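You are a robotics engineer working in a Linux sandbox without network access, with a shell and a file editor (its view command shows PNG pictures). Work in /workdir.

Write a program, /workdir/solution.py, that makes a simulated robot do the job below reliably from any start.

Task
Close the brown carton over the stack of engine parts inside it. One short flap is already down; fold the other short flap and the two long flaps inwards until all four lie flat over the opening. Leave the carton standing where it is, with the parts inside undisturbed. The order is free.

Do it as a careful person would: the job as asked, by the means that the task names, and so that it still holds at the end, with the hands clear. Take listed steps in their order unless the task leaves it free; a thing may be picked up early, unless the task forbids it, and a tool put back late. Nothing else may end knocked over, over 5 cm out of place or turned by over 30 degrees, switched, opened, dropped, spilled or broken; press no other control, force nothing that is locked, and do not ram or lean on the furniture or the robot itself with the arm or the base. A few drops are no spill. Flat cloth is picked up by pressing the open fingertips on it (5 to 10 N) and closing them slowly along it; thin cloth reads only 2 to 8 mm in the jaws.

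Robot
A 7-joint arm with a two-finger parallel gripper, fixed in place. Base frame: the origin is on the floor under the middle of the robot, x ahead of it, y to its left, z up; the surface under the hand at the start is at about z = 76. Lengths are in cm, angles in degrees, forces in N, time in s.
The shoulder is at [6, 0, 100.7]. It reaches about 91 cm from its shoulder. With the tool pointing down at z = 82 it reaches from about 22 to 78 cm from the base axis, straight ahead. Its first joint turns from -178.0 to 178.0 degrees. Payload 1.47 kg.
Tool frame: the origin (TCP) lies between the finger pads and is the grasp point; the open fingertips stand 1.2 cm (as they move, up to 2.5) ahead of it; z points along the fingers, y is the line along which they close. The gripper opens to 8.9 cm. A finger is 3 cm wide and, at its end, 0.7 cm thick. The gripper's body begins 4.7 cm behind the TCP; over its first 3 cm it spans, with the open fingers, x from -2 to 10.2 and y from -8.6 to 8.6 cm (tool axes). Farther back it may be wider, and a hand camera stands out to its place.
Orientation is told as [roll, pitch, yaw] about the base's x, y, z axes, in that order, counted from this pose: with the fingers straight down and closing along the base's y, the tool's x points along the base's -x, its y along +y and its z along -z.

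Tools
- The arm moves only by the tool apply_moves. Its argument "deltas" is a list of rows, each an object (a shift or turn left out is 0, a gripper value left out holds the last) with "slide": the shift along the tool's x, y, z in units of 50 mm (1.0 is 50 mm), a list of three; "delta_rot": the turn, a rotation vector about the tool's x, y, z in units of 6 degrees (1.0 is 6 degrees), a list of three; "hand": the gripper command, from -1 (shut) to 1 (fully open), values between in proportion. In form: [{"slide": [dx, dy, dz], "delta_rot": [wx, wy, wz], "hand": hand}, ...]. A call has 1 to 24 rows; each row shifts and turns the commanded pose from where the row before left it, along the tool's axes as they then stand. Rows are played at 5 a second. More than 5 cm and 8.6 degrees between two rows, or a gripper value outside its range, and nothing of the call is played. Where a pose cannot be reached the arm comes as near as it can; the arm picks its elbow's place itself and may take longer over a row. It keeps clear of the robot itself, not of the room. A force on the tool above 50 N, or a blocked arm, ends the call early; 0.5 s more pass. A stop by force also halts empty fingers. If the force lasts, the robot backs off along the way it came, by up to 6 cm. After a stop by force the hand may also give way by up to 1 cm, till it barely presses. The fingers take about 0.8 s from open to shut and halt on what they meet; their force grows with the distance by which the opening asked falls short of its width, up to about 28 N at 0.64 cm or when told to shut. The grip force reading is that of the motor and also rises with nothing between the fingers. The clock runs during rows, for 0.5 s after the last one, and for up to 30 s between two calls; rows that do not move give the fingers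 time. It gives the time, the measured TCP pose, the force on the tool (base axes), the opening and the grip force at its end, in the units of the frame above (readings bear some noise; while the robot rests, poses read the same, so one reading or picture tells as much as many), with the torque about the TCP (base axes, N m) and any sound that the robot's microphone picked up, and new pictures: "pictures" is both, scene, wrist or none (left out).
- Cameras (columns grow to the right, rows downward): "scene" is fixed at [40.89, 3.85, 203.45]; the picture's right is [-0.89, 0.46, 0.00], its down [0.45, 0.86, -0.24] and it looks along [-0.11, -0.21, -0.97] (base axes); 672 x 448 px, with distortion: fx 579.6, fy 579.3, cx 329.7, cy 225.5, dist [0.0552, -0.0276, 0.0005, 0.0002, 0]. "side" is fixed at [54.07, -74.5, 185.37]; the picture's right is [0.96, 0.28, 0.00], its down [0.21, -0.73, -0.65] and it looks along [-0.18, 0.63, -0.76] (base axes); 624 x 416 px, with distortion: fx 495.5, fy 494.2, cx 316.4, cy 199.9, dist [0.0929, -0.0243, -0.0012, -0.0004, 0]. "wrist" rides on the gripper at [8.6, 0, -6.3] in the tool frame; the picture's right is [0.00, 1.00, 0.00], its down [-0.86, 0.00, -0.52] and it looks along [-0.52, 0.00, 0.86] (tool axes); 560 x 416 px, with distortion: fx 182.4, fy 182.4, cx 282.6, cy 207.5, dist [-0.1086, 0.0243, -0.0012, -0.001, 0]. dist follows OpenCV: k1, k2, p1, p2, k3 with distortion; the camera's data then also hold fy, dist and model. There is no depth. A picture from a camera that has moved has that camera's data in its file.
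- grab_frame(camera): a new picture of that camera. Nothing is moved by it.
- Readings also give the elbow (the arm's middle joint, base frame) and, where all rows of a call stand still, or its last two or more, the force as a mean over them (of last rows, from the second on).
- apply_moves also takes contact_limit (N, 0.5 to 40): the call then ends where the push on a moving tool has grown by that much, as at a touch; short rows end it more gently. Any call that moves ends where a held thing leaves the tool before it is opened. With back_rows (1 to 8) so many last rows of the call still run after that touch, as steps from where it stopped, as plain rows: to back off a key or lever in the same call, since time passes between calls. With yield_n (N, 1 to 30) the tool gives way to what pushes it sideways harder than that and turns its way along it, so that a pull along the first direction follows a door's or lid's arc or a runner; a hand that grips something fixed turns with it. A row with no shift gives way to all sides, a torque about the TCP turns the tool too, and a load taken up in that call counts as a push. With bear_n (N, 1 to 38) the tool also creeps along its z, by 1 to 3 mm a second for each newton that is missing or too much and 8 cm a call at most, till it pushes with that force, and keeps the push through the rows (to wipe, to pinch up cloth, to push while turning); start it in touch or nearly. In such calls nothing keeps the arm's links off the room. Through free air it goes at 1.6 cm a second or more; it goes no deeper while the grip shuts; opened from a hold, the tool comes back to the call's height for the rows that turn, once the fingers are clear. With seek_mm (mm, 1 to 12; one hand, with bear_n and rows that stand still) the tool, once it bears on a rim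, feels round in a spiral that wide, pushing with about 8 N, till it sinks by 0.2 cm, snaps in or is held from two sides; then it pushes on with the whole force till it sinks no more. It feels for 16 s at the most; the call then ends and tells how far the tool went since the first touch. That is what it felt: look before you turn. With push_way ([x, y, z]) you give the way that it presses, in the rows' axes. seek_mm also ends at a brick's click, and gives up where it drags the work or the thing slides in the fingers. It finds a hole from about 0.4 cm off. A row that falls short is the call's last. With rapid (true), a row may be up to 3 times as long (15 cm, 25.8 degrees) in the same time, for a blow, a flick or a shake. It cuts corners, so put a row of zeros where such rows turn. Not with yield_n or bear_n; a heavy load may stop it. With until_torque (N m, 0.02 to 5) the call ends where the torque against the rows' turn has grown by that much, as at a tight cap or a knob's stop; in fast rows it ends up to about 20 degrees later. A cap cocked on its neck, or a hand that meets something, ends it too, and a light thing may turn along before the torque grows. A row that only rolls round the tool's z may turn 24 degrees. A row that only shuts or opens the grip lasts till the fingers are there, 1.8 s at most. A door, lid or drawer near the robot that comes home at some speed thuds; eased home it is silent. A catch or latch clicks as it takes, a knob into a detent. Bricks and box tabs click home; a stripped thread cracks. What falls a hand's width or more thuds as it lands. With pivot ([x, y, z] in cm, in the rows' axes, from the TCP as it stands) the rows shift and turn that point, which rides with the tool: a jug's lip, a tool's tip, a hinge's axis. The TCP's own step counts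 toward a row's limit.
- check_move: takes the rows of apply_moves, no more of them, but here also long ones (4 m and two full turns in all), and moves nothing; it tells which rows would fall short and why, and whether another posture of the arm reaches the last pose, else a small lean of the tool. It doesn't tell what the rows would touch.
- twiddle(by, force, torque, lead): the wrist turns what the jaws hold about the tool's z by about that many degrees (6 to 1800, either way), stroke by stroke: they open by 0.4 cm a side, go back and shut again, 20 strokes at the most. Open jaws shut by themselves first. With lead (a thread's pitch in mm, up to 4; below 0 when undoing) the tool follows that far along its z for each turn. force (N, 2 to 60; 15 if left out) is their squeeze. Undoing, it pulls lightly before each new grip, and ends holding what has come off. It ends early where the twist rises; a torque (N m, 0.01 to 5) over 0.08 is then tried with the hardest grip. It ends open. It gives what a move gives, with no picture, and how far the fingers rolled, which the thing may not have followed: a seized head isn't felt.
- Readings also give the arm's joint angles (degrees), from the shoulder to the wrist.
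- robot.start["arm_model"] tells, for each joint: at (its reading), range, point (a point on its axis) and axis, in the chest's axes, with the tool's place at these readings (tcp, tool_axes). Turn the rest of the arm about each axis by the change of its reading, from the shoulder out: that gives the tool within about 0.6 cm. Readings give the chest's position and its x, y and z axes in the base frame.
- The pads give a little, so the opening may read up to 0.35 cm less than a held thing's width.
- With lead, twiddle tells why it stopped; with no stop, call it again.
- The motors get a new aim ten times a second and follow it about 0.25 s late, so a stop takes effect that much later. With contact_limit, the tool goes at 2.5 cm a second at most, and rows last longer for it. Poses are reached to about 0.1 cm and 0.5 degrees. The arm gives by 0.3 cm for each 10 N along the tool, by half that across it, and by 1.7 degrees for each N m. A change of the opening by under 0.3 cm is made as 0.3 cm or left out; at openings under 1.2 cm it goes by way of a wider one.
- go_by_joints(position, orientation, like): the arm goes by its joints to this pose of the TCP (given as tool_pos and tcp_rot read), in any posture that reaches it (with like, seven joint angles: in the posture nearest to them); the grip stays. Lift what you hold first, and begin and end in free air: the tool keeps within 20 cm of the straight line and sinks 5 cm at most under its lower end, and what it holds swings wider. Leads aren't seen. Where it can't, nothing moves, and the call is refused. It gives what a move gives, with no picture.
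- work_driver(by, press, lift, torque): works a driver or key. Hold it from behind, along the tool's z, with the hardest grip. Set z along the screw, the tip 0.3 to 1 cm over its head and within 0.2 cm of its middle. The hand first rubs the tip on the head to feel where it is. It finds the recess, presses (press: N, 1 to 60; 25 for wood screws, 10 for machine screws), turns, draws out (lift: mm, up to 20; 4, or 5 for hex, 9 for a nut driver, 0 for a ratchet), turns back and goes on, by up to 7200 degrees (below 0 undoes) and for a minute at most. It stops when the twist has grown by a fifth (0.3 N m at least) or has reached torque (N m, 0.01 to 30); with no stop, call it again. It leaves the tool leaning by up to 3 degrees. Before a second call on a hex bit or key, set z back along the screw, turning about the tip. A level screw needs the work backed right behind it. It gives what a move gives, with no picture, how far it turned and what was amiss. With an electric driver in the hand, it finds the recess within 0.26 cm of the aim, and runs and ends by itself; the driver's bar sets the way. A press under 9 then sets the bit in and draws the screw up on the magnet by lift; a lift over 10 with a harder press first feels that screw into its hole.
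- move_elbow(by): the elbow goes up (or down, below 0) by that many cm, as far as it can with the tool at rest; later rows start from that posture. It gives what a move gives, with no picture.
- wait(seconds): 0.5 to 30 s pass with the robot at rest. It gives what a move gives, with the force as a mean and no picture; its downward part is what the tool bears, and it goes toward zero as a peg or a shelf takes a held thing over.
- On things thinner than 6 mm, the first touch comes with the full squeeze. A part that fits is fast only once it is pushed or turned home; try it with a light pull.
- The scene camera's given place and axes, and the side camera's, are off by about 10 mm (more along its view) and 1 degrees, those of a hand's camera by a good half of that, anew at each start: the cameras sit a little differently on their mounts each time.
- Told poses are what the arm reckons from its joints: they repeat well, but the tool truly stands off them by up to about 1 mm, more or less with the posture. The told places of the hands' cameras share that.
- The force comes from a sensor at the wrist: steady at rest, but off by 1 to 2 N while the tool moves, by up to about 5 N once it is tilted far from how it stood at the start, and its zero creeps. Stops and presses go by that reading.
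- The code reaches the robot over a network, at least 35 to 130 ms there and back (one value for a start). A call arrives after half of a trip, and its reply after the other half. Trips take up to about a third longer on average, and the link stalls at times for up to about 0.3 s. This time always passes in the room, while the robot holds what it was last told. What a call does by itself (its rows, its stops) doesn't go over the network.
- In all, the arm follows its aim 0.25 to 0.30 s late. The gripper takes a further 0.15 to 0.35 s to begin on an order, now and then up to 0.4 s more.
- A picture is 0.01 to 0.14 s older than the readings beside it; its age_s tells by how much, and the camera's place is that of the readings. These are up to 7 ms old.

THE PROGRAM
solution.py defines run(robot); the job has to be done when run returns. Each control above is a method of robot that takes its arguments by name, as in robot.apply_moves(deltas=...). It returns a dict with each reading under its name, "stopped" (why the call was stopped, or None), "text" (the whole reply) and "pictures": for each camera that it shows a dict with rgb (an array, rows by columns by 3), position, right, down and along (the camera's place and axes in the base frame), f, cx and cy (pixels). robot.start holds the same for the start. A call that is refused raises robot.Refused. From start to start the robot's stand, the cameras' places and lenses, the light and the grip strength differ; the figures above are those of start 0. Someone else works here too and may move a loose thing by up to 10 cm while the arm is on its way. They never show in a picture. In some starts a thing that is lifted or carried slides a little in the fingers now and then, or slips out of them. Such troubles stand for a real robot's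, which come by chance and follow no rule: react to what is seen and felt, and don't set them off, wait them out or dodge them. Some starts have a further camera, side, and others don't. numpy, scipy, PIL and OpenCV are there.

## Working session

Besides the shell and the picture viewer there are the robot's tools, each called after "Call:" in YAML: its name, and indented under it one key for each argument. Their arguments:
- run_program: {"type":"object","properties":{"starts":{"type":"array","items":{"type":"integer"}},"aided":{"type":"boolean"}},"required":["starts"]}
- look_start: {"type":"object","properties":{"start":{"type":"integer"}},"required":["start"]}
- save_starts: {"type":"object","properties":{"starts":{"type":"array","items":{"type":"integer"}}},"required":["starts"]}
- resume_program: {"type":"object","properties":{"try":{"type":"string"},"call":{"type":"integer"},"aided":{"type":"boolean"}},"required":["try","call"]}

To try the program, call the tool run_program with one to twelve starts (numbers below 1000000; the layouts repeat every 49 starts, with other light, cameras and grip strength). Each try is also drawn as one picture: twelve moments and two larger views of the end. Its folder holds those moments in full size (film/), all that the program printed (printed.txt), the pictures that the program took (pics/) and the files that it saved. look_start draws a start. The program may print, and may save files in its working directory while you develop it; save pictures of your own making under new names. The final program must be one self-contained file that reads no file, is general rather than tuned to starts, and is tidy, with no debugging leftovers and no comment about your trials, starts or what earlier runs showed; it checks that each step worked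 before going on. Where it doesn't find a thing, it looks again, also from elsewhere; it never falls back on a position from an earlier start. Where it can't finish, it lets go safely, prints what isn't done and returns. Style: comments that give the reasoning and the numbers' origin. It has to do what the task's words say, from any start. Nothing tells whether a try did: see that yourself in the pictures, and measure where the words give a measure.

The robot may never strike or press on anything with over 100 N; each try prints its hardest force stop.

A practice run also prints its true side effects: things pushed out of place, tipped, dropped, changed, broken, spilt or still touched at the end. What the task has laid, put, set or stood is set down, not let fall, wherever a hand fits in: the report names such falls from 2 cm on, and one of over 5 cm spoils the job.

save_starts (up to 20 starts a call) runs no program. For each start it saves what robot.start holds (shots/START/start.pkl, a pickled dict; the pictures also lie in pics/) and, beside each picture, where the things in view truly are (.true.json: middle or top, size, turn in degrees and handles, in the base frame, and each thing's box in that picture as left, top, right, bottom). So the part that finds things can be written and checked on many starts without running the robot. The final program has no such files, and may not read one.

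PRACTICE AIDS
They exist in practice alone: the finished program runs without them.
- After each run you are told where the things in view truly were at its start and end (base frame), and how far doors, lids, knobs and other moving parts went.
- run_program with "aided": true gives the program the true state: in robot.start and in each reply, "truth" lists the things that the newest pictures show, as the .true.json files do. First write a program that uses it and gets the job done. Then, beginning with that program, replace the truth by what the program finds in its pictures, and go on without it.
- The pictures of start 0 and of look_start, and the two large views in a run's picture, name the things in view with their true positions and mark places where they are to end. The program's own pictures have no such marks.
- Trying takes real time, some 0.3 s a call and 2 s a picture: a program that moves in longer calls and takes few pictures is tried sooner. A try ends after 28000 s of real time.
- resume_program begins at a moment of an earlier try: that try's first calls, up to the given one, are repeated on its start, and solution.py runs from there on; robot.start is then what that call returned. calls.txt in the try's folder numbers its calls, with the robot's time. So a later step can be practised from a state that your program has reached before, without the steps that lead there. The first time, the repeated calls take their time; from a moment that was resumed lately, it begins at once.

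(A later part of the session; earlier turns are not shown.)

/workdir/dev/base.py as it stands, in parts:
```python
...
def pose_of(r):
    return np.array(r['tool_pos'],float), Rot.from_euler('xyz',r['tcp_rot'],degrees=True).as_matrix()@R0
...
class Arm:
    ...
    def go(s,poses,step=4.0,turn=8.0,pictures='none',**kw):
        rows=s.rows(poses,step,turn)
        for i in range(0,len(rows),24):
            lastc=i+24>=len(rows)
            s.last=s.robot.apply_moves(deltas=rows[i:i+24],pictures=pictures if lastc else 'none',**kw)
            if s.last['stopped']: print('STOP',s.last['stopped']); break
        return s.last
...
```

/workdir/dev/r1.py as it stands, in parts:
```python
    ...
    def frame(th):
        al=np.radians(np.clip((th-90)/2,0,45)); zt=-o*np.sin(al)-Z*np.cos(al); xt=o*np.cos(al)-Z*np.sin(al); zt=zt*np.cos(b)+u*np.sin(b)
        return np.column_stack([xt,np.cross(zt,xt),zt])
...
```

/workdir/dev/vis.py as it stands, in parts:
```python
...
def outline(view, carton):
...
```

```bash
cd /workdir; cat > solution.py <<'E'
"""Close the carton: fold the open short flap, then the two long flaps.

The shut fingers serve as one blunt finger. It goes behind (or under) a flap,
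follows the flap's arc about its crease and ends by feeling the flap's stop.
Before and after each flap the hand's camera measures where the carton stands
and at what angles its flaps are, so a missed flap or a shifted carton simply
leads to another go.

Lengths are in cm, angles in degrees, forces in N, all in the base frame.
"""
import cv2
import numpy as np
from scipy.optimize import least_squares
from scipy.spatial.transform import Rotation

UP = np.array([0.0, 0.0, 1.0])

# The robot, from its description.
SHOULDER = np.array([6.0, 0.0, 100.7])
TOOL_AT_ZERO = np.diag([-1.0, 1.0, -1.0])  # tool axes at roll = pitch = yaw = 0
CAMERA_IN_TOOL = np.array([8.6, 0.0, -6.3])
CAMERA_SLANT = 31.0                        # its view leans so far towards the fingers
TIP_AHEAD = 2.5                            # the shut fingertips, ahead of the TCP
TIP_HALF_X, TIP_HALF_Y = 1.5, 0.7          # two fingers side by side: 3 by 1.4 cm
# What the shut hand hides from its own camera, as two rectangles (corner and two
# sides, tool frame): the fingers and their linkage, with room for the mount's error.
HAND_SHAPE = np.array([[[1.5, -2.3, 3.3], [0, 4.6, 0], [0, 0, -6.0]],
                       [[1.5, -7.0, -1.2], [0, 14.0, 0], [0, 0, -8.0]]])

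# The carton's own measures. Its place, turn, height and flap angles are measured.
NEAR, FAR, RIGHT, LEFT = FLAPS = range(4)  # as the robot sees them; also the folding order
NAMES = ("near short flap", "far short flap", "right long flap", "left long flap")
LENGTH, WIDTH = 39.9, 24.4                 # between opposite creases
SPAN = (24.4, 24.4, 39.7, 39.7)            # each flap along its crease
DEPTH = (12.8, 12.8, 12.1, 12.1)           # and from its crease to its free edge
SUNK = (0.35, 0.35, 0.0, 0.0)              # short flaps lie one card's thickness lower
TOP_GUESS = 76.0 + 32.6                    # the bench plus the carton; only starts the fit
# Flap angles (0 is shut, 180 is spread out level) at the job's four stages.
STAGES = ((100, 0, 180, 180), (0, 0, 180, 180), (0, 0, 0, 180), (0, 0, 0, 0))

LOOKS_SHUT = 10.0   # a picture from above tells a flap's angle to about 4 degrees
GUARD_FORCE = 8.0   # a crease yields to under 1 N; a tilting wrist misreads by up to 5 N
TOUCH_FORCE = 3.0   # just over the 1 to 2 N by which the force is off in motion
TRIES_PER_FLAP = 4


class Trouble(Exception):
    """A step did not go as planned."""


def sin(degrees):
    return np.sin(np.radians(degrees))


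def cos(degrees):
    return np.cos(np.radians(degrees))


def heading(degrees):
    return np.array([cos(degrees), sin(degrees), 0.0])


def tool_axes(x_about, z):
    """The orientation with the fingers along z and the camera towards x_about."""
    z = z / np.linalg.norm(z)
    y = np.cross(z, x_about)
    y /= np.linalg.norm(y)
    return np.column_stack([np.cross(y, z), y, z])


# ---------------------------------------------------------------- the carton

class Carton:
    """The middle of the carton's top, its turn, and its four flap angles."""

    def __init__(self, state):
        self.state = np.array(state, float)
        self.centre, self.angles = self.state[:3], self.state[4:]
        self.yaw = self.state[3]
        self.ahead = heading(self.yaw)

    def crease(self, flap):
        """The middle of a flap's crease, and the level way out of the carton there."""
        left = np.array([-self.ahead[1], self.ahead[0], 0.0])
        out = (-self.ahead, self.ahead, -left, left)[flap]
        half = (LENGTH if flap in (NEAR, FAR) else WIDTH) / 2
        return self.centre + half * out - SUNK[flap] * UP, out

    def panel(self, flap):
        """A flap as a rectangle: a corner, the side along the crease, the other side."""
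        middle, out = self.crease(flap)
        angle = self.angles[flap]
        side = SPAN[flap] * np.array([-out[1], out[0], 0.0])
        return middle - side / 2, side, DEPTH[flap] * (UP * sin(angle) - out * cos(angle))

    def panels(self):
        return np.array([self.panel(flap) for flap in FLAPS])

    def points(self, flaps, shares):
        """Points on the given flaps, each given as shares of its rectangle's sides."""
        panels = self.panels()[flaps]
        return panels[:, 0] + shares[:, :1] * panels[:, 1] + shares[:, 1:] * panels[:, 2]

    def facing_away(self):
        """The same carton, told so that 'ahead' points away from the robot."""
        if self.ahead @ (self.centre - SHOULDER) >= 0:
            return self
        return Carton([*self.centre, self.yaw + 180, *self.angles[[FAR, NEAR, LEFT, RIGHT]]])


def border_marks():
    """Marks 1 cm apart round every flap: the flap, then as shares of its sides the
    mark, a point further along the edge and a point 1 cm beyond the edge."""
    marks = []
    for flap in FLAPS:
        size = np.array([SPAN[flap], DEPTH[flap]])
        for start, way, out in np.array([[(0, 0), (1, 0), (0, -1)], [(0, 1), (1, 0), (0, 1)],
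                                         [(0, 0), (0, 1), (-1, 0)], [(1, 0), (0, 1), (1, 0)]]):
            for distance in np.arange(1, size @ way - 0.9):
                at = start + distance * way / size
                marks.append((flap, at, at + 0.5 * way / size, at + out / size))
    return [np.array(column) for column in zip(*marks)]


MARK_FLAP, MARK_AT, MARK_FURTHER, MARK_BEYOND = border_marks()


# -------------------------------------------------------------------- seeing

NO_SLIP = np.zeros(6)  # a camera's error on its mount: a shift and a turn, in its own axes


class View:
    """A picture, its camera, and how much each pixel looks like lit card (-1 to 1)."""

    def __init__(self, picture, tool_pose=None):
        self.position = np.array(picture["position"], float)
        self.axes = np.array([picture[key] for key in ("right", "down", "along")], float)
        self.focal = np.array([picture["f"], picture.get("fy", picture["f"])])
        self.middle = np.array([picture["cx"], picture["cy"]])
        self.dist = np.array(picture.get("dist", np.zeros(5)), float)
        self.rgb = cv2.GaussianBlur(picture["rgb"].astype(np.float32), (0, 0), 1.0)

        # The room is mostly grey, so its median takes out the colour cast. Card is
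        # then the most orange thing, and the flaps fill over 3 % of the picture.
        red, blue = self.rgb[..., 0], self.rgb[..., 2]
        orange = red / (np.median(red) + 1) - blue / (np.median(blue) + 1)
        typical = np.percentile(orange, 97)
        # The carton's inside is orange too, but it lies in the shade.
        bright = red / (np.median(red[orange >= typical]) + 1)
        likeness = np.minimum(orange / max(typical, 0.1) - 0.45, bright - 0.55)
        self.card = np.clip(4 * likeness, -1, 1).astype(np.float32)
        # Where red is clipped by glare, a trace of yellow is all that is left of card.
        glare = (red > 240) & (red - blue > 30)
        self.card[glare] = np.maximum(self.card[glare], 0.5)

        self.hand = np.zeros((0, 3, 3))
        if tool_pose is not None:
            self.hand = HAND_SHAPE @ tool_pose[1].T
            self.hand[:, 0] += tool_pose[0]

    def project(self, points, slip=NO_SLIP):
        p = (points - self.position) @ self.axes.T
        p = p + slip[:3] + np.cross(np.radians(slip[3:]), p)
        flat = p[..., :2] / np.maximum(p[..., 2:], 1e-3)
        # Far outside the picture the lens model folds back; hold such points just outside.
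        limit = 1.3 * np.linalg.norm(self.middle / self.focal)
        flat *= limit / np.maximum(np.linalg.norm(flat, axis=-1, keepdims=True), limit)
        x, y = flat[..., 0], flat[..., 1]
        r2 = x * x + y * y
        k1, k2, p1, p2, k3 = self.dist
        gain = 1 + r2 * (k1 + r2 * (k2 + r2 * k3))
        bent = np.stack([x * gain + 2 * p1 * x * y + p2 * (r2 + 2 * x * x),
                         y * gain + 2 * p2 * x * y + p1 * (r2 + 2 * y * y)], axis=-1)
        return bent * self.focal + self.middle

    def covered(self, points, panels, before=np.inf):
        """Which points' lines of sight meet a rectangle within that share of their length."""
        rays = points - self.position
        hit = np.zeros(len(points), bool)
        for corner, a, b in panels:
            normal = np.cross(a, b)
            share = (corner - self.position) @ normal / (rays @ normal + 1e-9)
            spot = self.position + share[:, None] * rays - corner
            inside = (np.abs(spot @ a / (a @ a) - 0.5) < 0.5) & (np.abs(spot @ b / (b @ b) - 0.5) < 0.5)
            hit |= inside & (share > 0) & (share < before)
        return hit

    def paint(self, panels):
        """The pixels that these rectangles fill. Their sides are bent by the lens."""
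        steps = np.linspace(0, 1, 8, endpoint=False)[:, None]
        mask = np.zeros(self.card.shape, np.uint8)
        for corner, a, b in panels:
            loop = corner + np.vstack([steps * a, a + steps * b, a + b - steps * a, b - steps * b])
            cv2.fillPoly(mask, [np.int32(np.round(self.project(loop)))], 1)
        return mask > 0


def sample(image, pixels):
    pixels = pixels.astype(np.float32)
    return cv2.remap(image, pixels[..., 0], pixels[..., 1], cv2.INTER_LINEAR)


def rough_places(view, around, radius):
    """For each stage of the job, the (score, carton) that best explains the card in view.

    The picture is redrawn as seen from straight above, at the height of the carton's
    top. There the level flaps must be card and a 4 cm band beside them must not.
    """
    cell, half = 0.5, 32.0  # the spread carton's corners lie 31.5 cm from its middle
    ticks = np.arange(-radius - half, radius + half + cell / 2, cell)
    x, y = np.meshgrid(ticks, ticks)
    from_above = sample(view.card, view.project(around + np.stack([x, y, 0 * x], axis=-1)))
    size = int(2 * half / cell) + 1
    brush = cv2.getStructuringElement(cv2.MORPH_ELLIPSE, (17, 17))
    places = []
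    for angles in STAGES:
        options = []
        for yaw in range(0, 360, 4):
            model = Carton([0, 0, 0, yaw, *angles])
            level, unknown = np.zeros((2, size, size), np.uint8)
            for flap, (corner, a, b) in enumerate(model.panels()):
                standing = 0 < angles[flap] < 180
                if standing:  # it may hide anything next to its crease
                    b = 5 * model.crease(flap)[1]
                shape = (corner + np.array([0 * a, a, a + b, b]))[:, :2]
                cv2.fillPoly(unknown if standing else level, [np.int32(np.round((shape + half) / cell))], 1)
            band = cv2.dilate(level, brush) & ~level & ~unknown
            pattern = (level / level.sum() - band / band.sum()).astype(np.float32) / 2
            _, score, _, (i, j) = cv2.minMaxLoc(cv2.matchTemplate(from_above, pattern, cv2.TM_CCORR))
            options.append((score, yaw, around + [i * cell - radius, j * cell - radius, 0]))
        score, yaw, centre = max(options, key=lambda option: option[0])
        places.append((score, Carton([*centre, yaw, *angles]).facing_away()))
    return places


def with_best_angles(view, carton):
    """The carton with each flap turned to where it covers the most card in the picture."""
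    carton = Carton(carton.state)
    card = view.card * ~view.paint(view.hand)
    for flap in (RIGHT, LEFT, NEAR, FAR):
        unclaimed = card * ~view.paint(np.delete(carton.panels(), flap, axis=0))
        # The present angle gets a start of about 10 cm2, so that a hidden flap stays put.
        scores = {carton.angles[flap]: unclaimed[view.paint([carton.panel(flap)])].sum() + 300}
        for angle in np.arange(0.5, 201, 4):
            carton.angles[flap] = angle
            scores[angle] = unclaimed[view.paint([carton.panel(flap)])].sum()
        carton.angles[flap] = max(scores, key=scores.get)
    return carton


class Outline:
    """The edges that a picture shows within so many pixels of a carton's expected outline."""

    def __init__(self, view, carton, slip, within):
        points, further, beyond = (carton.points(MARK_FLAP, shares)
                                   for shares in (MARK_AT, MARK_FURTHER, MARK_BEYOND))
        pixels = view.project(points, slip)
        way = view.project(further, slip) - pixels
        way /= np.linalg.norm(way, axis=1, keepdims=True) + 1e-9
        # Card against card shows no edge: only the outline of all flaps together counts.
        panels = carton.panels()
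        keep = ~(view.covered(beyond, panels) | view.covered(points, panels, before=0.999)
                 | view.covered(points, view.hand))
        margin = within + 4
        keep &= np.all((pixels > margin) & (pixels < np.array(view.card.shape[::-1]) - margin), axis=1)
        if not keep.any():
            raise Trouble("the carton is out of the picture")
        pixels, way = pixels[keep], way[keep]
        self.view, self.flaps, self.shares = view, MARK_FLAP[keep], MARK_AT[keep]
        self.across = way[:, ::-1] * [1, -1]

        # Take the strongest change of colour across each mark, nearer ones preferred.
        steps = np.arange(-within - 1, within + 1.1, 0.5)
        lines = pixels[:, None] + steps[:, None] * self.across[:, None]
        colours = sum(sample(view.rgb, lines + aside * way[:, None]) for aside in (-2, 0, 2)) / 3
        change = np.linalg.norm(colours[:, 4:] - colours[:, :-4], axis=2)
        steps = steps[2:-2]
        best = np.argmax(change * np.exp(-0.5 * (steps / within) ** 2), axis=1)
        self.pixels = pixels + steps[best, None] * self.across
        self.found = change[np.arange(len(best)), best] > 12  # well above the smoothed grain

    def misses(self, carton, slip):
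        """How many pixels each mark of that carton lies off its edge."""
        expected = self.view.project(carton.points(self.flaps, self.shares), slip)
        return np.sum((expected - self.pixels) * self.across, axis=1)


def fit(views, carton, top_spread):
    """Fit the carton's outline to the edges in pictures from the hand's camera.

    The camera's error on its mount (some 0.5 cm and 0.5 degrees) is fitted too: it
    turns with the hand, so pictures from two sides tell it from the carton's place.
    Gives the carton and, for each picture, which marks lie on an edge.
    """
    start = np.r_[carton.state, NO_SLIP]
    spread = np.r_[5, 5, top_spread, 10, [10] * 4, [0.5] * 6]
    values = start
    for within in (12, 8, 5, 3):
        outlines = [Outline(view, Carton(values[:8]), values[8:], within) for view in views]
        soft = within / 4  # marks much further off than this are taken for clutter

        def cost(trial):
            model = Carton(trial[:8])
            off = np.concatenate([o.misses(model, trial[8:])[o.found] for o in outlines])
            # Neighbouring marks err together, so each is trusted to 3 pixels only.
            eased = np.sign(off) * soft * np.sqrt(np.log1p((off / soft) ** 2)) / 3
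            return np.r_[eased, (trial - start) / spread]

        values = least_squares(cost, values, max_nfev=12).x
    carton = Carton(values[:8])
    return carton, [o.found & (np.abs(o.misses(carton, values[8:])) < 2) for o in outlines]


def convincing(on_edge):
    """At least 50 cm of outline in view, and most of it borne out by the picture."""
    return len(on_edge) >= 50 and on_edge.mean() >= 0.7


def recognise(view, around, top_spread):
    """The carton in a picture from above it, whatever its flaps' angles, or None."""
    fits = []
    for _, rough in rough_places(view, around, radius=20):
        try:
            fits.append(fit([view], rough, top_spread))
            # A flap may also have stayed halfway, which no stage foresees.
            turned = with_best_angles(view, fits[-1][0])
            if np.abs(turned.angles - fits[-1][0].angles).max() > 5:
                turned.centre[2] = around[2]
                fits.append(fit([view], turned, top_spread))
        except Trouble:
            continue
    fits = [(2 * on_edge.sum() - len(on_edge), carton) for carton, (on_edge,) in fits if convincing(on_edge)]
    return max(fits, key=lambda rated: rated[0])[1] if fits else None


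# -------------------------------------------------------------------- moving

class Arm:
    """Moves the shut hand through poses, each a (TCP, tool axes) pair."""

    def __init__(self, robot):
        self.robot = robot
        self.reading = robot.start

    def pose(self):
        turn = Rotation.from_euler("xyz", self.reading["tcp_rot"], degrees=True)
        return np.array(self.reading["tool_pos"], float), turn.as_matrix() @ TOOL_AT_ZERO

    def rows(self, poses, step, turn):
        """Rows of at most that step and turn along straight lines through the poses."""
        position, axes = self.pose()
        rows = []
        for goal, goal_axes in poses:
            shift = goal - position
            spin = Rotation.from_matrix(axes.T @ goal_axes).as_rotvec(degrees=True)
            count = int(np.ceil(max(np.linalg.norm(shift) / step, np.linalg.norm(spin) / turn, 1)))
            for _ in range(count):  # a row's units are 5 cm and 6 degrees
                rows.append({"slide": (axes.T @ shift / count / 5).tolist(),
                             "delta_rot": (spin / count / 6).tolist(), "hand": -1})
                axes = axes @ Rotation.from_rotvec(spin / count, degrees=True).as_matrix()
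            position = goal
        return rows

    def reaches(self, poses):
        reply = self.robot.check_move(deltas=self.rows(poses, step=100, turn=90))
        return "every row is in reach" in reply["text"]

    def play(self, poses, step=4.0, **options):
        """Go through the poses; gives why the arm stopped early, or None."""
        rows = self.rows(poses, step, turn=8.0)  # a row may have 5 cm and 8.6 degrees
        for first in range(0, len(rows), 24):
            self.reading = self.robot.apply_moves(deltas=rows[first:first + 24], **options)
            if self.reading["stopped"]:
                return self.reading["stopped"]
        return None

    def move(self, poses, **options):
        """Go through the poses and make sure of having arrived."""
        stopped = self.play(poses, **options)
        if stopped:
            raise Trouble(f"the hand was held up ({stopped})")
        position, axes = self.pose()
        askew = np.degrees(Rotation.from_matrix(axes.T @ poses[-1][1]).magnitude())
        if np.linalg.norm(position - poses[-1][0]) > 1.5 or askew > 5:
            raise Trouble("the hand fell short of its aim")

    def feel_down(self, most):
        """Creep down by at most that far; True if the fingertips met something."""
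        position, axes = self.pose()
        # 0.6 cm/s: in the 0.3 s that a stop takes, the push grows by only 6 N more.
        return bool(self.play([(position - most * UP, axes)], step=0.12, contact_limit=TOUCH_FORCE))

    def look(self, camera):
        picture = self.robot.grab_frame(camera=camera)["pictures"][camera]
        return View(picture, self.pose() if camera == "wrist" else None)


class Stroke:
    """The poses that fold one flap.

    The fingertips push at `along` cm ahead of the flap's middle, and the tool leans
    ahead by `lean`, which brings the wrist nearer to the robot.
    """

    INSET = 3.1       # of the fingertips from the free edge: several times the fit's error
    CLEARANCE = 2.0   # between the fingers and the flap on the way in
    HAND_OVER = 18.0  # the flap's angle at which feeling takes over: 2.8 cm above its stop

    def __init__(self, carton, flap, along, lean):
        middle, self.out = carton.crease(flap)
        self.pivot = middle + along * carton.ahead
        self.radius = DEPTH[flap] - self.INSET
        self.ahead, self.lean = carton.ahead, lean
        # The hand's flat side faces the flap, so that it can serve as a ramp. Only at the
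        # near flap does the camera lead instead, or the last joint would meet its limit.
        self.side = -1 if flap == NEAR else 1

        angle = max(carton.angles[flap], self.HAND_OVER)
        radial, normal = self.directions(angle)
        axes = self.axes(angle)
        back = self.side * axes[:, 0]
        # An overhanging flap's edge reaches the fingers' side before their tips reach the flap.
        gap = 1.0 + self.CLEARANCE
        if angle > 90:
            gap = max(gap, (self.CLEARANCE + self.INSET * radial @ back) / (normal @ back))
        entry = self.touching(angle)[0] + gap * normal
        # The way in is along the fingers, from 4 cm outside a level flap's edge.
        beside = entry - 9 * axes[:, 2] + 1.5 * back
        edge_height = (self.pivot + DEPTH[flap] * radial)[2]
        self.poised = (np.r_[beside[:2], max(beside[2], edge_height + 6)], axes)
        self.way_in = [(beside, axes), (entry, axes)]
        count = 1 + int(np.ceil((angle - self.HAND_OVER) / 12))
        self.arc = [self.touching(a) for a in np.linspace(angle, self.HAND_OVER, count)]
        # From here the fingertips clear a standing flap by 4 cm and the camera sees the flap.
        inward = 6 * self.out if flap in (RIGHT, LEFT) and angle > 150 else np.zeros(3)
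        self.lookout = (np.r_[(beside - inward)[:2], carton.centre[2] + 19], self.axes(90))

    def directions(self, angle):
        """For the flap at that angle: the way from crease to edge, and its outer face's normal."""
        return UP * sin(angle) - self.out * cos(angle), UP * cos(angle) + self.out * sin(angle)

    def axes(self, angle):
        # Slanted by 45 degrees to get under a level flap, upright once the flap stands.
        slant = np.clip((angle - 90) / 2, 0, 45)
        # Low over the carton, 20 degrees of lean keep the fingers' linkage 4 cm off the card.
        lean = np.interp(angle, [self.HAND_OVER, 90], [min(self.lean, 20), self.lean])
        fingers = -self.out * sin(slant) - UP * cos(slant)
        return tool_axes(self.side * (self.out * cos(slant) - UP * sin(slant)),
                         fingers * cos(lean) + self.ahead * sin(lean))

    def touching(self, angle):
        """The pose in which the fingertips just touch the flap at that angle."""
        radial, normal = self.directions(angle)
        axes = self.axes(angle)
        tips = self.pivot + self.radius * radial + self.side * TIP_HALF_X * axes[:, 0]
        tips += normal * (tip_corner(axes, normal) - (tips - self.pivot) @ normal)
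        return tips - TIP_AHEAD * axes[:, 2], axes


def tip_corner(axes, normal):
    """How far the fingertips' nearest corner stands out from their middle towards a face."""
    return TIP_HALF_X * abs(axes[:, 0] @ normal) + TIP_HALF_Y * abs(axes[:, 1] @ normal)


# ------------------------------------------------------------------- the job

class Job:
    def __init__(self, robot):
        self.robot = robot
        self.arm = Arm(robot)
        self.top, self.top_spread = TOP_GUESS, 2.0  # until a flap's stop has been felt
        self.carton = None
        self.overview = None  # the picture from above in which the carton was last seen
        self.felt = set()     # flaps that the fingertips have found lying on their stop

    def get_ready(self):
        """Rise, shut the fingers and bring the last joint to the middle of its range.

        The camera then points away from the robot, and each long flap is a quarter
        turn from there.
        """
        position, axes = self.arm.pose()
        position[2] = max(position[2], self.top + 26)
        unwind = self.arm.reading["joint angles"][6]
        turns = [Rotation.from_euler("z", share * unwind, degrees=True).as_matrix() for share in (0, 0.5, 1)]
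        self.arm.move([(position, turn @ axes) for turn in turns])

    def withdraw(self):
        """Back out along the fingers, as they came in, and rise above standing flaps."""
        position, axes = self.arm.pose()
        if position[2] > self.top + 17:
            return
        position = position - 8 * axes[:, 2]
        self.arm.play([(position, axes)], step=1.5)
        # Rising on a way that closes in on the shoulder stays within reach.
        inward = (SHOULDER - position) * [1, 1, 0]
        inward *= max(0.0, 1 - 45 / np.linalg.norm(inward)) / 2
        self.arm.play([(np.r_[(position + inward)[:2], max(position[2], self.top + 19)], axes)], step=2.0)

    def places_to_look(self):
        """Where the carton was last seen, where the fixed cameras see card, then all round."""
        if self.carton is not None:
            yield self.carton.centre[:2]
        for camera in ("scene", "side"):
            if camera in self.robot.start["pictures"]:
                workspace = np.array([50.0, 0.0, self.top])
                places = rough_places(self.arm.look(camera), workspace, radius=50)
                yield max(places, key=lambda place: place[0])[1].centre[:2]
        for bearing in (0, -25, -50, 25, 50):
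            yield (SHOULDER + 52 * heading(bearing))[:2]

    def survey(self):
        """Look straight down on the carton and measure it afresh."""
        for place in self.places_to_look():
            around = np.r_[place, self.top]
            away = place - SHOULDER[:2]
            ahead = np.r_[away / np.linalg.norm(away), 0]
            axes = tool_axes(ahead, ahead * sin(CAMERA_SLANT) - UP * cos(CAMERA_SLANT))
            # 36 cm up the whole carton is in view; 10 cm short of its middle its near end
            # shows past the fingers. At that height the camera gets 20 to 50 cm out.
            distance = np.clip(np.linalg.norm(away) - 10, 20, 50)
            camera = np.r_[SHOULDER[:2], self.top + 36] + distance * ahead
            self.arm.move([(camera - axes @ CAMERA_IN_TOOL, axes)])
            self.overview = self.arm.look("wrist")
            carton = recognise(self.overview, around, self.top_spread)
            if carton is not None:
                self.carton = carton
                return
        self.carton = None
        raise Trouble("the carton was not found")

    def choose_stroke(self, flap):
        """The (along, lean) nearest to the flap's middle for which the arm reaches every pose."""
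        # 5 cm off its middle a long flap still spans the gap between the short ones,
        # so nothing else can be what stops the fingertips there.
        options = ((0, 0), (0, 20)) if flap in (NEAR, FAR) else ((-5, 35), (-10, 35), (-15, 40))
        for along, lean in options:
            stroke = Stroke(self.carton, flap, along, lean)
            if self.arm.reaches([stroke.lookout, stroke.poised, *stroke.way_in, *stroke.arc[::2]]):
                return along, lean
        raise Trouble("it is out of reach")

    def fold(self, flap):
        choice = self.choose_stroke(flap)
        self.arm.move([Stroke(self.carton, flap, *choice).lookout])
        # A second picture, just before the hand goes down, sharpens the measurement;
        # if it disagrees with the first, the carton has been moved meanwhile.
        start = Carton(self.carton.state)
        start.centre[2] = self.top
        carton, on_edge = fit([self.overview, self.arm.look("wrist")], start, self.top_spread)
        if not all(map(convincing, on_edge)) or np.linalg.norm(carton.centre - self.carton.centre) > 3:
            raise Trouble("the carton is no longer as it was seen from above")

        stroke = Stroke(carton, flap, *choice)
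        self.arm.move([stroke.poised])
        self.arm.move(stroke.way_in, contact_limit=GUARD_FORCE)
        self.arm.move(stroke.arc, contact_limit=GUARD_FORCE)
        self.press_home(flap, carton.centre[2])

    def press_home(self, flap, top):
        """Ease the flap onto its stop, and check that the stop is at the rim's height."""
        # The stop is due in 2.8 cm; the parts lie some 20 cm further down.
        if not self.arm.feel_down(5.5):
            raise Trouble("the fingertips met no flap over the opening")
        # A real stop, unlike a flicker of the force reading, lets a second push get no deeper.
        for _ in range(4):
            before = self.arm.pose()[0][2]
            if self.arm.feel_down(2.5) and before - self.arm.pose()[0][2] < 0.2:
                break
        else:
            raise Trouble("it has no firm stop")
        position, axes = self.arm.pose()
        felt_top = (position + TIP_AHEAD * axes[:, 2])[2] - tip_corner(axes, UP) + SUNK[flap]
        # Pictures alone give the height to about 1 cm, an earlier touch to 0.2 cm.
        if abs(felt_top - top) > (0.7 if self.felt else 2.0):
            raise Trouble(f"it stopped {felt_top - top:+.1f} cm off the rim's height")
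        self.top, self.top_spread = felt_top, 0.2
        self.felt.add(flap)
        self.arm.move([(position + 2 * UP, axes)], step=1.0)

    def unfinished(self):
        """Flaps not seen shut, or not yet felt shut. The far one is given as down already."""
        if self.carton is None:
            return list(FLAPS)
        return [flap for flap in FLAPS
                if self.carton.angles[flap] > LOOKS_SHUT or (flap != FAR and flap not in self.felt)]

    def close_carton(self):
        self.get_ready()
        self.survey()
        tries = [0] * len(FLAPS)
        while self.unfinished():
            flap = self.unfinished()[0]
            if tries[flap] == TRIES_PER_FLAP:
                raise Trouble(f"the {NAMES[flap]} would not lie flat")
            tries[flap] += 1
            try:
                self.fold(flap)
            except Trouble as trouble:
                print(f"The {NAMES[flap]} is not shut yet: {trouble}.")
            self.withdraw()
            self.survey()


def run(robot):
    job = Job(robot)
    try:
        job.close_carton()
        print("All four flaps lie flat and the hand is clear.")
    except (Trouble, robot.Refused) as trouble:
        left = ", ".join(NAMES[flap] for flap in job.unfinished())
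        print(f"Not finished: {trouble}. Not confirmed shut: {left or 'none'}.")
        try:
            job.withdraw()
        except robot.Refused as refusal:
            print(f"The hand could not be drawn clear: {refusal}.")
E
cat > dev/t1.py <<'E'
import sys,pickle,json,time,glob; sys.path.insert(0,'dev'); sys.path.insert(0,'.')
from solution import *
from base import pose_of
np.set_printoptions(precision=1,suppress=True,linewidth=200)
def true_carton(T):
    c=(np.array(T['back']['pivot'])+T['front']['pivot'])/2
    return Carton([c[0],c[1],108.6,-13,T['left']['now'],0,T['front']['now'],T['back']['now']])
def err(c,t):
    e=c.state-t.state; e[3]=(e[3]+180)%360-180; return e
if __name__=='__main__':
  rng=np.random.default_rng(0)
  for run in sorted(glob.glob('runs/00[78]_*')):
    d=pickle.load(open(run+'/log.pkl','rb')); print(run); L={l['tag']:l for l in d['log']}
    V=lambda t:View(L[t]['pictures']['wrist'],pose_of(L[t]['reading']))
    for a,b,sp in (('survey','near_high',2),('survey2','left_high',.2),('survey3',None,.2)):
        tc=true_carton(L[a]['truth']); v=V(a); t=time.time()
        c=recognise(v,tc.centre+np.r_[rng.uniform(-10,10,2),0],sp)
        if c is None: print(a,'NONE'); continue
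        s='  %-8s %s %.1fs'%(a,err(c,tc),time.time()-t)
        if b:
            c2,g=fit([v,V(b)],c,sp); s+=' -> %s %s'%(err(c2,tc),['%d %.2f'%(len(k),k.mean()) for k in g])
        print(s)
E
python3 dev/t1.py
```

```text
runs/007_start2
  survey   [ 0.   0.2 -0.6 -0.  -9.2 -0.9  0.5 -2.7] 2.0s -> [ -0.1   0.1  -0.5   0.2 -15.4  -0.7   0.4  -2.5] ['238 0.92', '113 0.99']
  survey2  [ 0.   0.3 -0.   0.1  0.2 -0.9 -0.3 -1.1] 1.8s -> [-0.1 -0.1 -0.1 -0.   0.5 -0.9  0.1 -0.2] ['177 0.98', '91 0.99']
  survey3  [-0.1  0.4 -0.  -0.   0.   0.  -0.8 -0.1] 1.9s
runs/008_start0
  survey   [ -0.1  -0.4  -0.1   0.7 -38.1  -3.2  -1.4  -2.5] 2.0s -> [ -0.2  -0.3   0.    0.5 -38.6  -2.6  -0.9  -2.6] ['225 0.98', '55 0.51']
  survey2  [-0.3 -0.3  0.   0.7 -0.5 -1.8  1.  -0.8] 1.9s -> [ 0.  -0.1  0.1  0.6 -1.6 -2.3  0.9 -0.3] ['176 0.99', '91 1.00']
  survey3  [-0.3 -0.2  0.1  0.6 -0.1 -0.  -0.2 -0.2] 1.8s
runs/008_start1
  survey   [  0.2  -0.5   0.7  -0.  -25.6  -0.9   0.2  -1.2] 1.8s -> [  0.3  -0.5   0.3   0.1 -24.9  -1.8   0.3  -1.9] ['240 0.96', '75 0.83']
  survey2  [ 0.1 -0.5  0.1  0.  -1.3 -0.1  1.7 -1.8] 2.0s -> [-0.1  0.   0.2 -0.  -2.  -0.6  0.8 -0.6] ['177 1.00', '93 1.00']
  survey3  [ 0.1 -0.4  0.1 -0.1  0.  -0.   0.3 -0.1] 2.2s
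runs/008_start13
  survey   [  0.1   0.   -0.5   0.3 -25.3  -0.4  -1.3  -2.2] 2.3s -> [ -0.   -0.1  -0.3   0.3 -25.5  -0.7  -0.   -2.7] ['247 0.92', '82 0.87']
  survey2  [ 0.  -0.1 -0.   0.3  0.2  0.   0.2 -1.2] 2.1s -> [-0.   0.  -0.   0.1  0.4 -0.1  0.1 -0.3] ['178 1.00', '92 1.00']
  survey3  [-0.1  0.1  0.   0.3  0.1  0.  -0.9 -0.8] 2.1s
runs/008_start21
  survey   [-0.2  0.4  0.2  0.4 -6.7  0.3  0.6 -2.3] 2.1s -> [-0.1  0.4 -0.2  0.1 -0.5 -0.7  0.3 -2.9] ['234 0.93', '111 0.74']
  survey2  [-0.2  0.4  0.   0.2  0.   0.4  0.4 -2.1] 2.1s -> [-0.1  0.1  0.1  0.2  0.2  0.2  0.5 -0.7] ['177 0.99', '93 1.00']
  survey3  [-0.4  0.6  0.1  0.2 -0.  -0.  -0.6 -0.7] 2.2s
runs/008_start3
  survey   [  0.6   0.5  -0.6  -0.1 -36.6  -1.8   0.1  -2.8] 2.4s -> [  0.4   0.5  -0.5   0.2 -37.1  -1.3   0.   -1.9] ['250 0.93', '56 0.93']
  survey2  [   3.2   12.4   -0.     0.1   -0.1   -1.   180.7 -183.2] 1.5s -> [   2.7   11.9   -0.1    0.     1.9   -0.2  179.8 -182.5] ['192 0.98', '131 0.98']
  survey3  [ 0.5  0.7  0.  -0.1 -0.  -0.  -1.  -1. ] 1.5s
runs/008_start37
  survey   [ 0.1  0.3 -0.1  0.4 -5.9 -1.8  0.5 -2.5] 1.8s -> [ 0.3  0.4 -0.3  0.1 -3.5 -2.6  0.2 -2.7] ['234 0.93', '111 0.66']
  survey2  [   2.7   12.4    0.     0.3    0.1   -1.3  179.8 -184.8] 1.9s -> [   2.6   12.     0.     0.3   -2.3   -0.6  179.5 -185. ] ['189 0.97', '123 0.93']
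  survey3  [0.  0.6 0.  0.2 0.  0.  0.2 0. ] 2.0s
runs/008_start4
  survey   [ 0.3 -0.2 -0.2 -0.1 21.8 -1.7  1.  -2.8] 1.9s -> [ 0.1 -0.3 -0.2  0.2 24.8 -1.7  0.6 -2.2] ['231 0.95', '111 0.58']
  survey2  [ 0.2 -0.1  0.  -0.1  0.1 -1.1  0.1 -1. ] 1.9s -> [-0.1  0.  -0.  -0.2  0.2 -0.9  0.  -0.2] ['177 0.98', '92 1.00']
  survey3  [ 0.2  0.   0.  -0.1 -0.   0.  -0.3 -0.3] 2.0s
runs/008_start5
  survey   [  0.6  -1.1  -0.4   0.6 -36.6  -2.5  -0.3  -1.9] 2.1s -> [  0.2  -1.   -0.3   0.2 -37.1  -1.9   0.6  -1.9] ['253 0.91', '55 0.56']
  survey2  [   3.2   10.9   -0.     0.5   -0.4   -1.4  179.9 -182.5] 1.9s -> [   2.8   11.8   -0.1    0.3    1.8   -0.8  179.1 -182.5] ['193 0.97', '131 0.99']
  survey3  [ 0.6 -0.9  0.   0.4 -0.   0.  -0.6 -0.7] 1.8s
```

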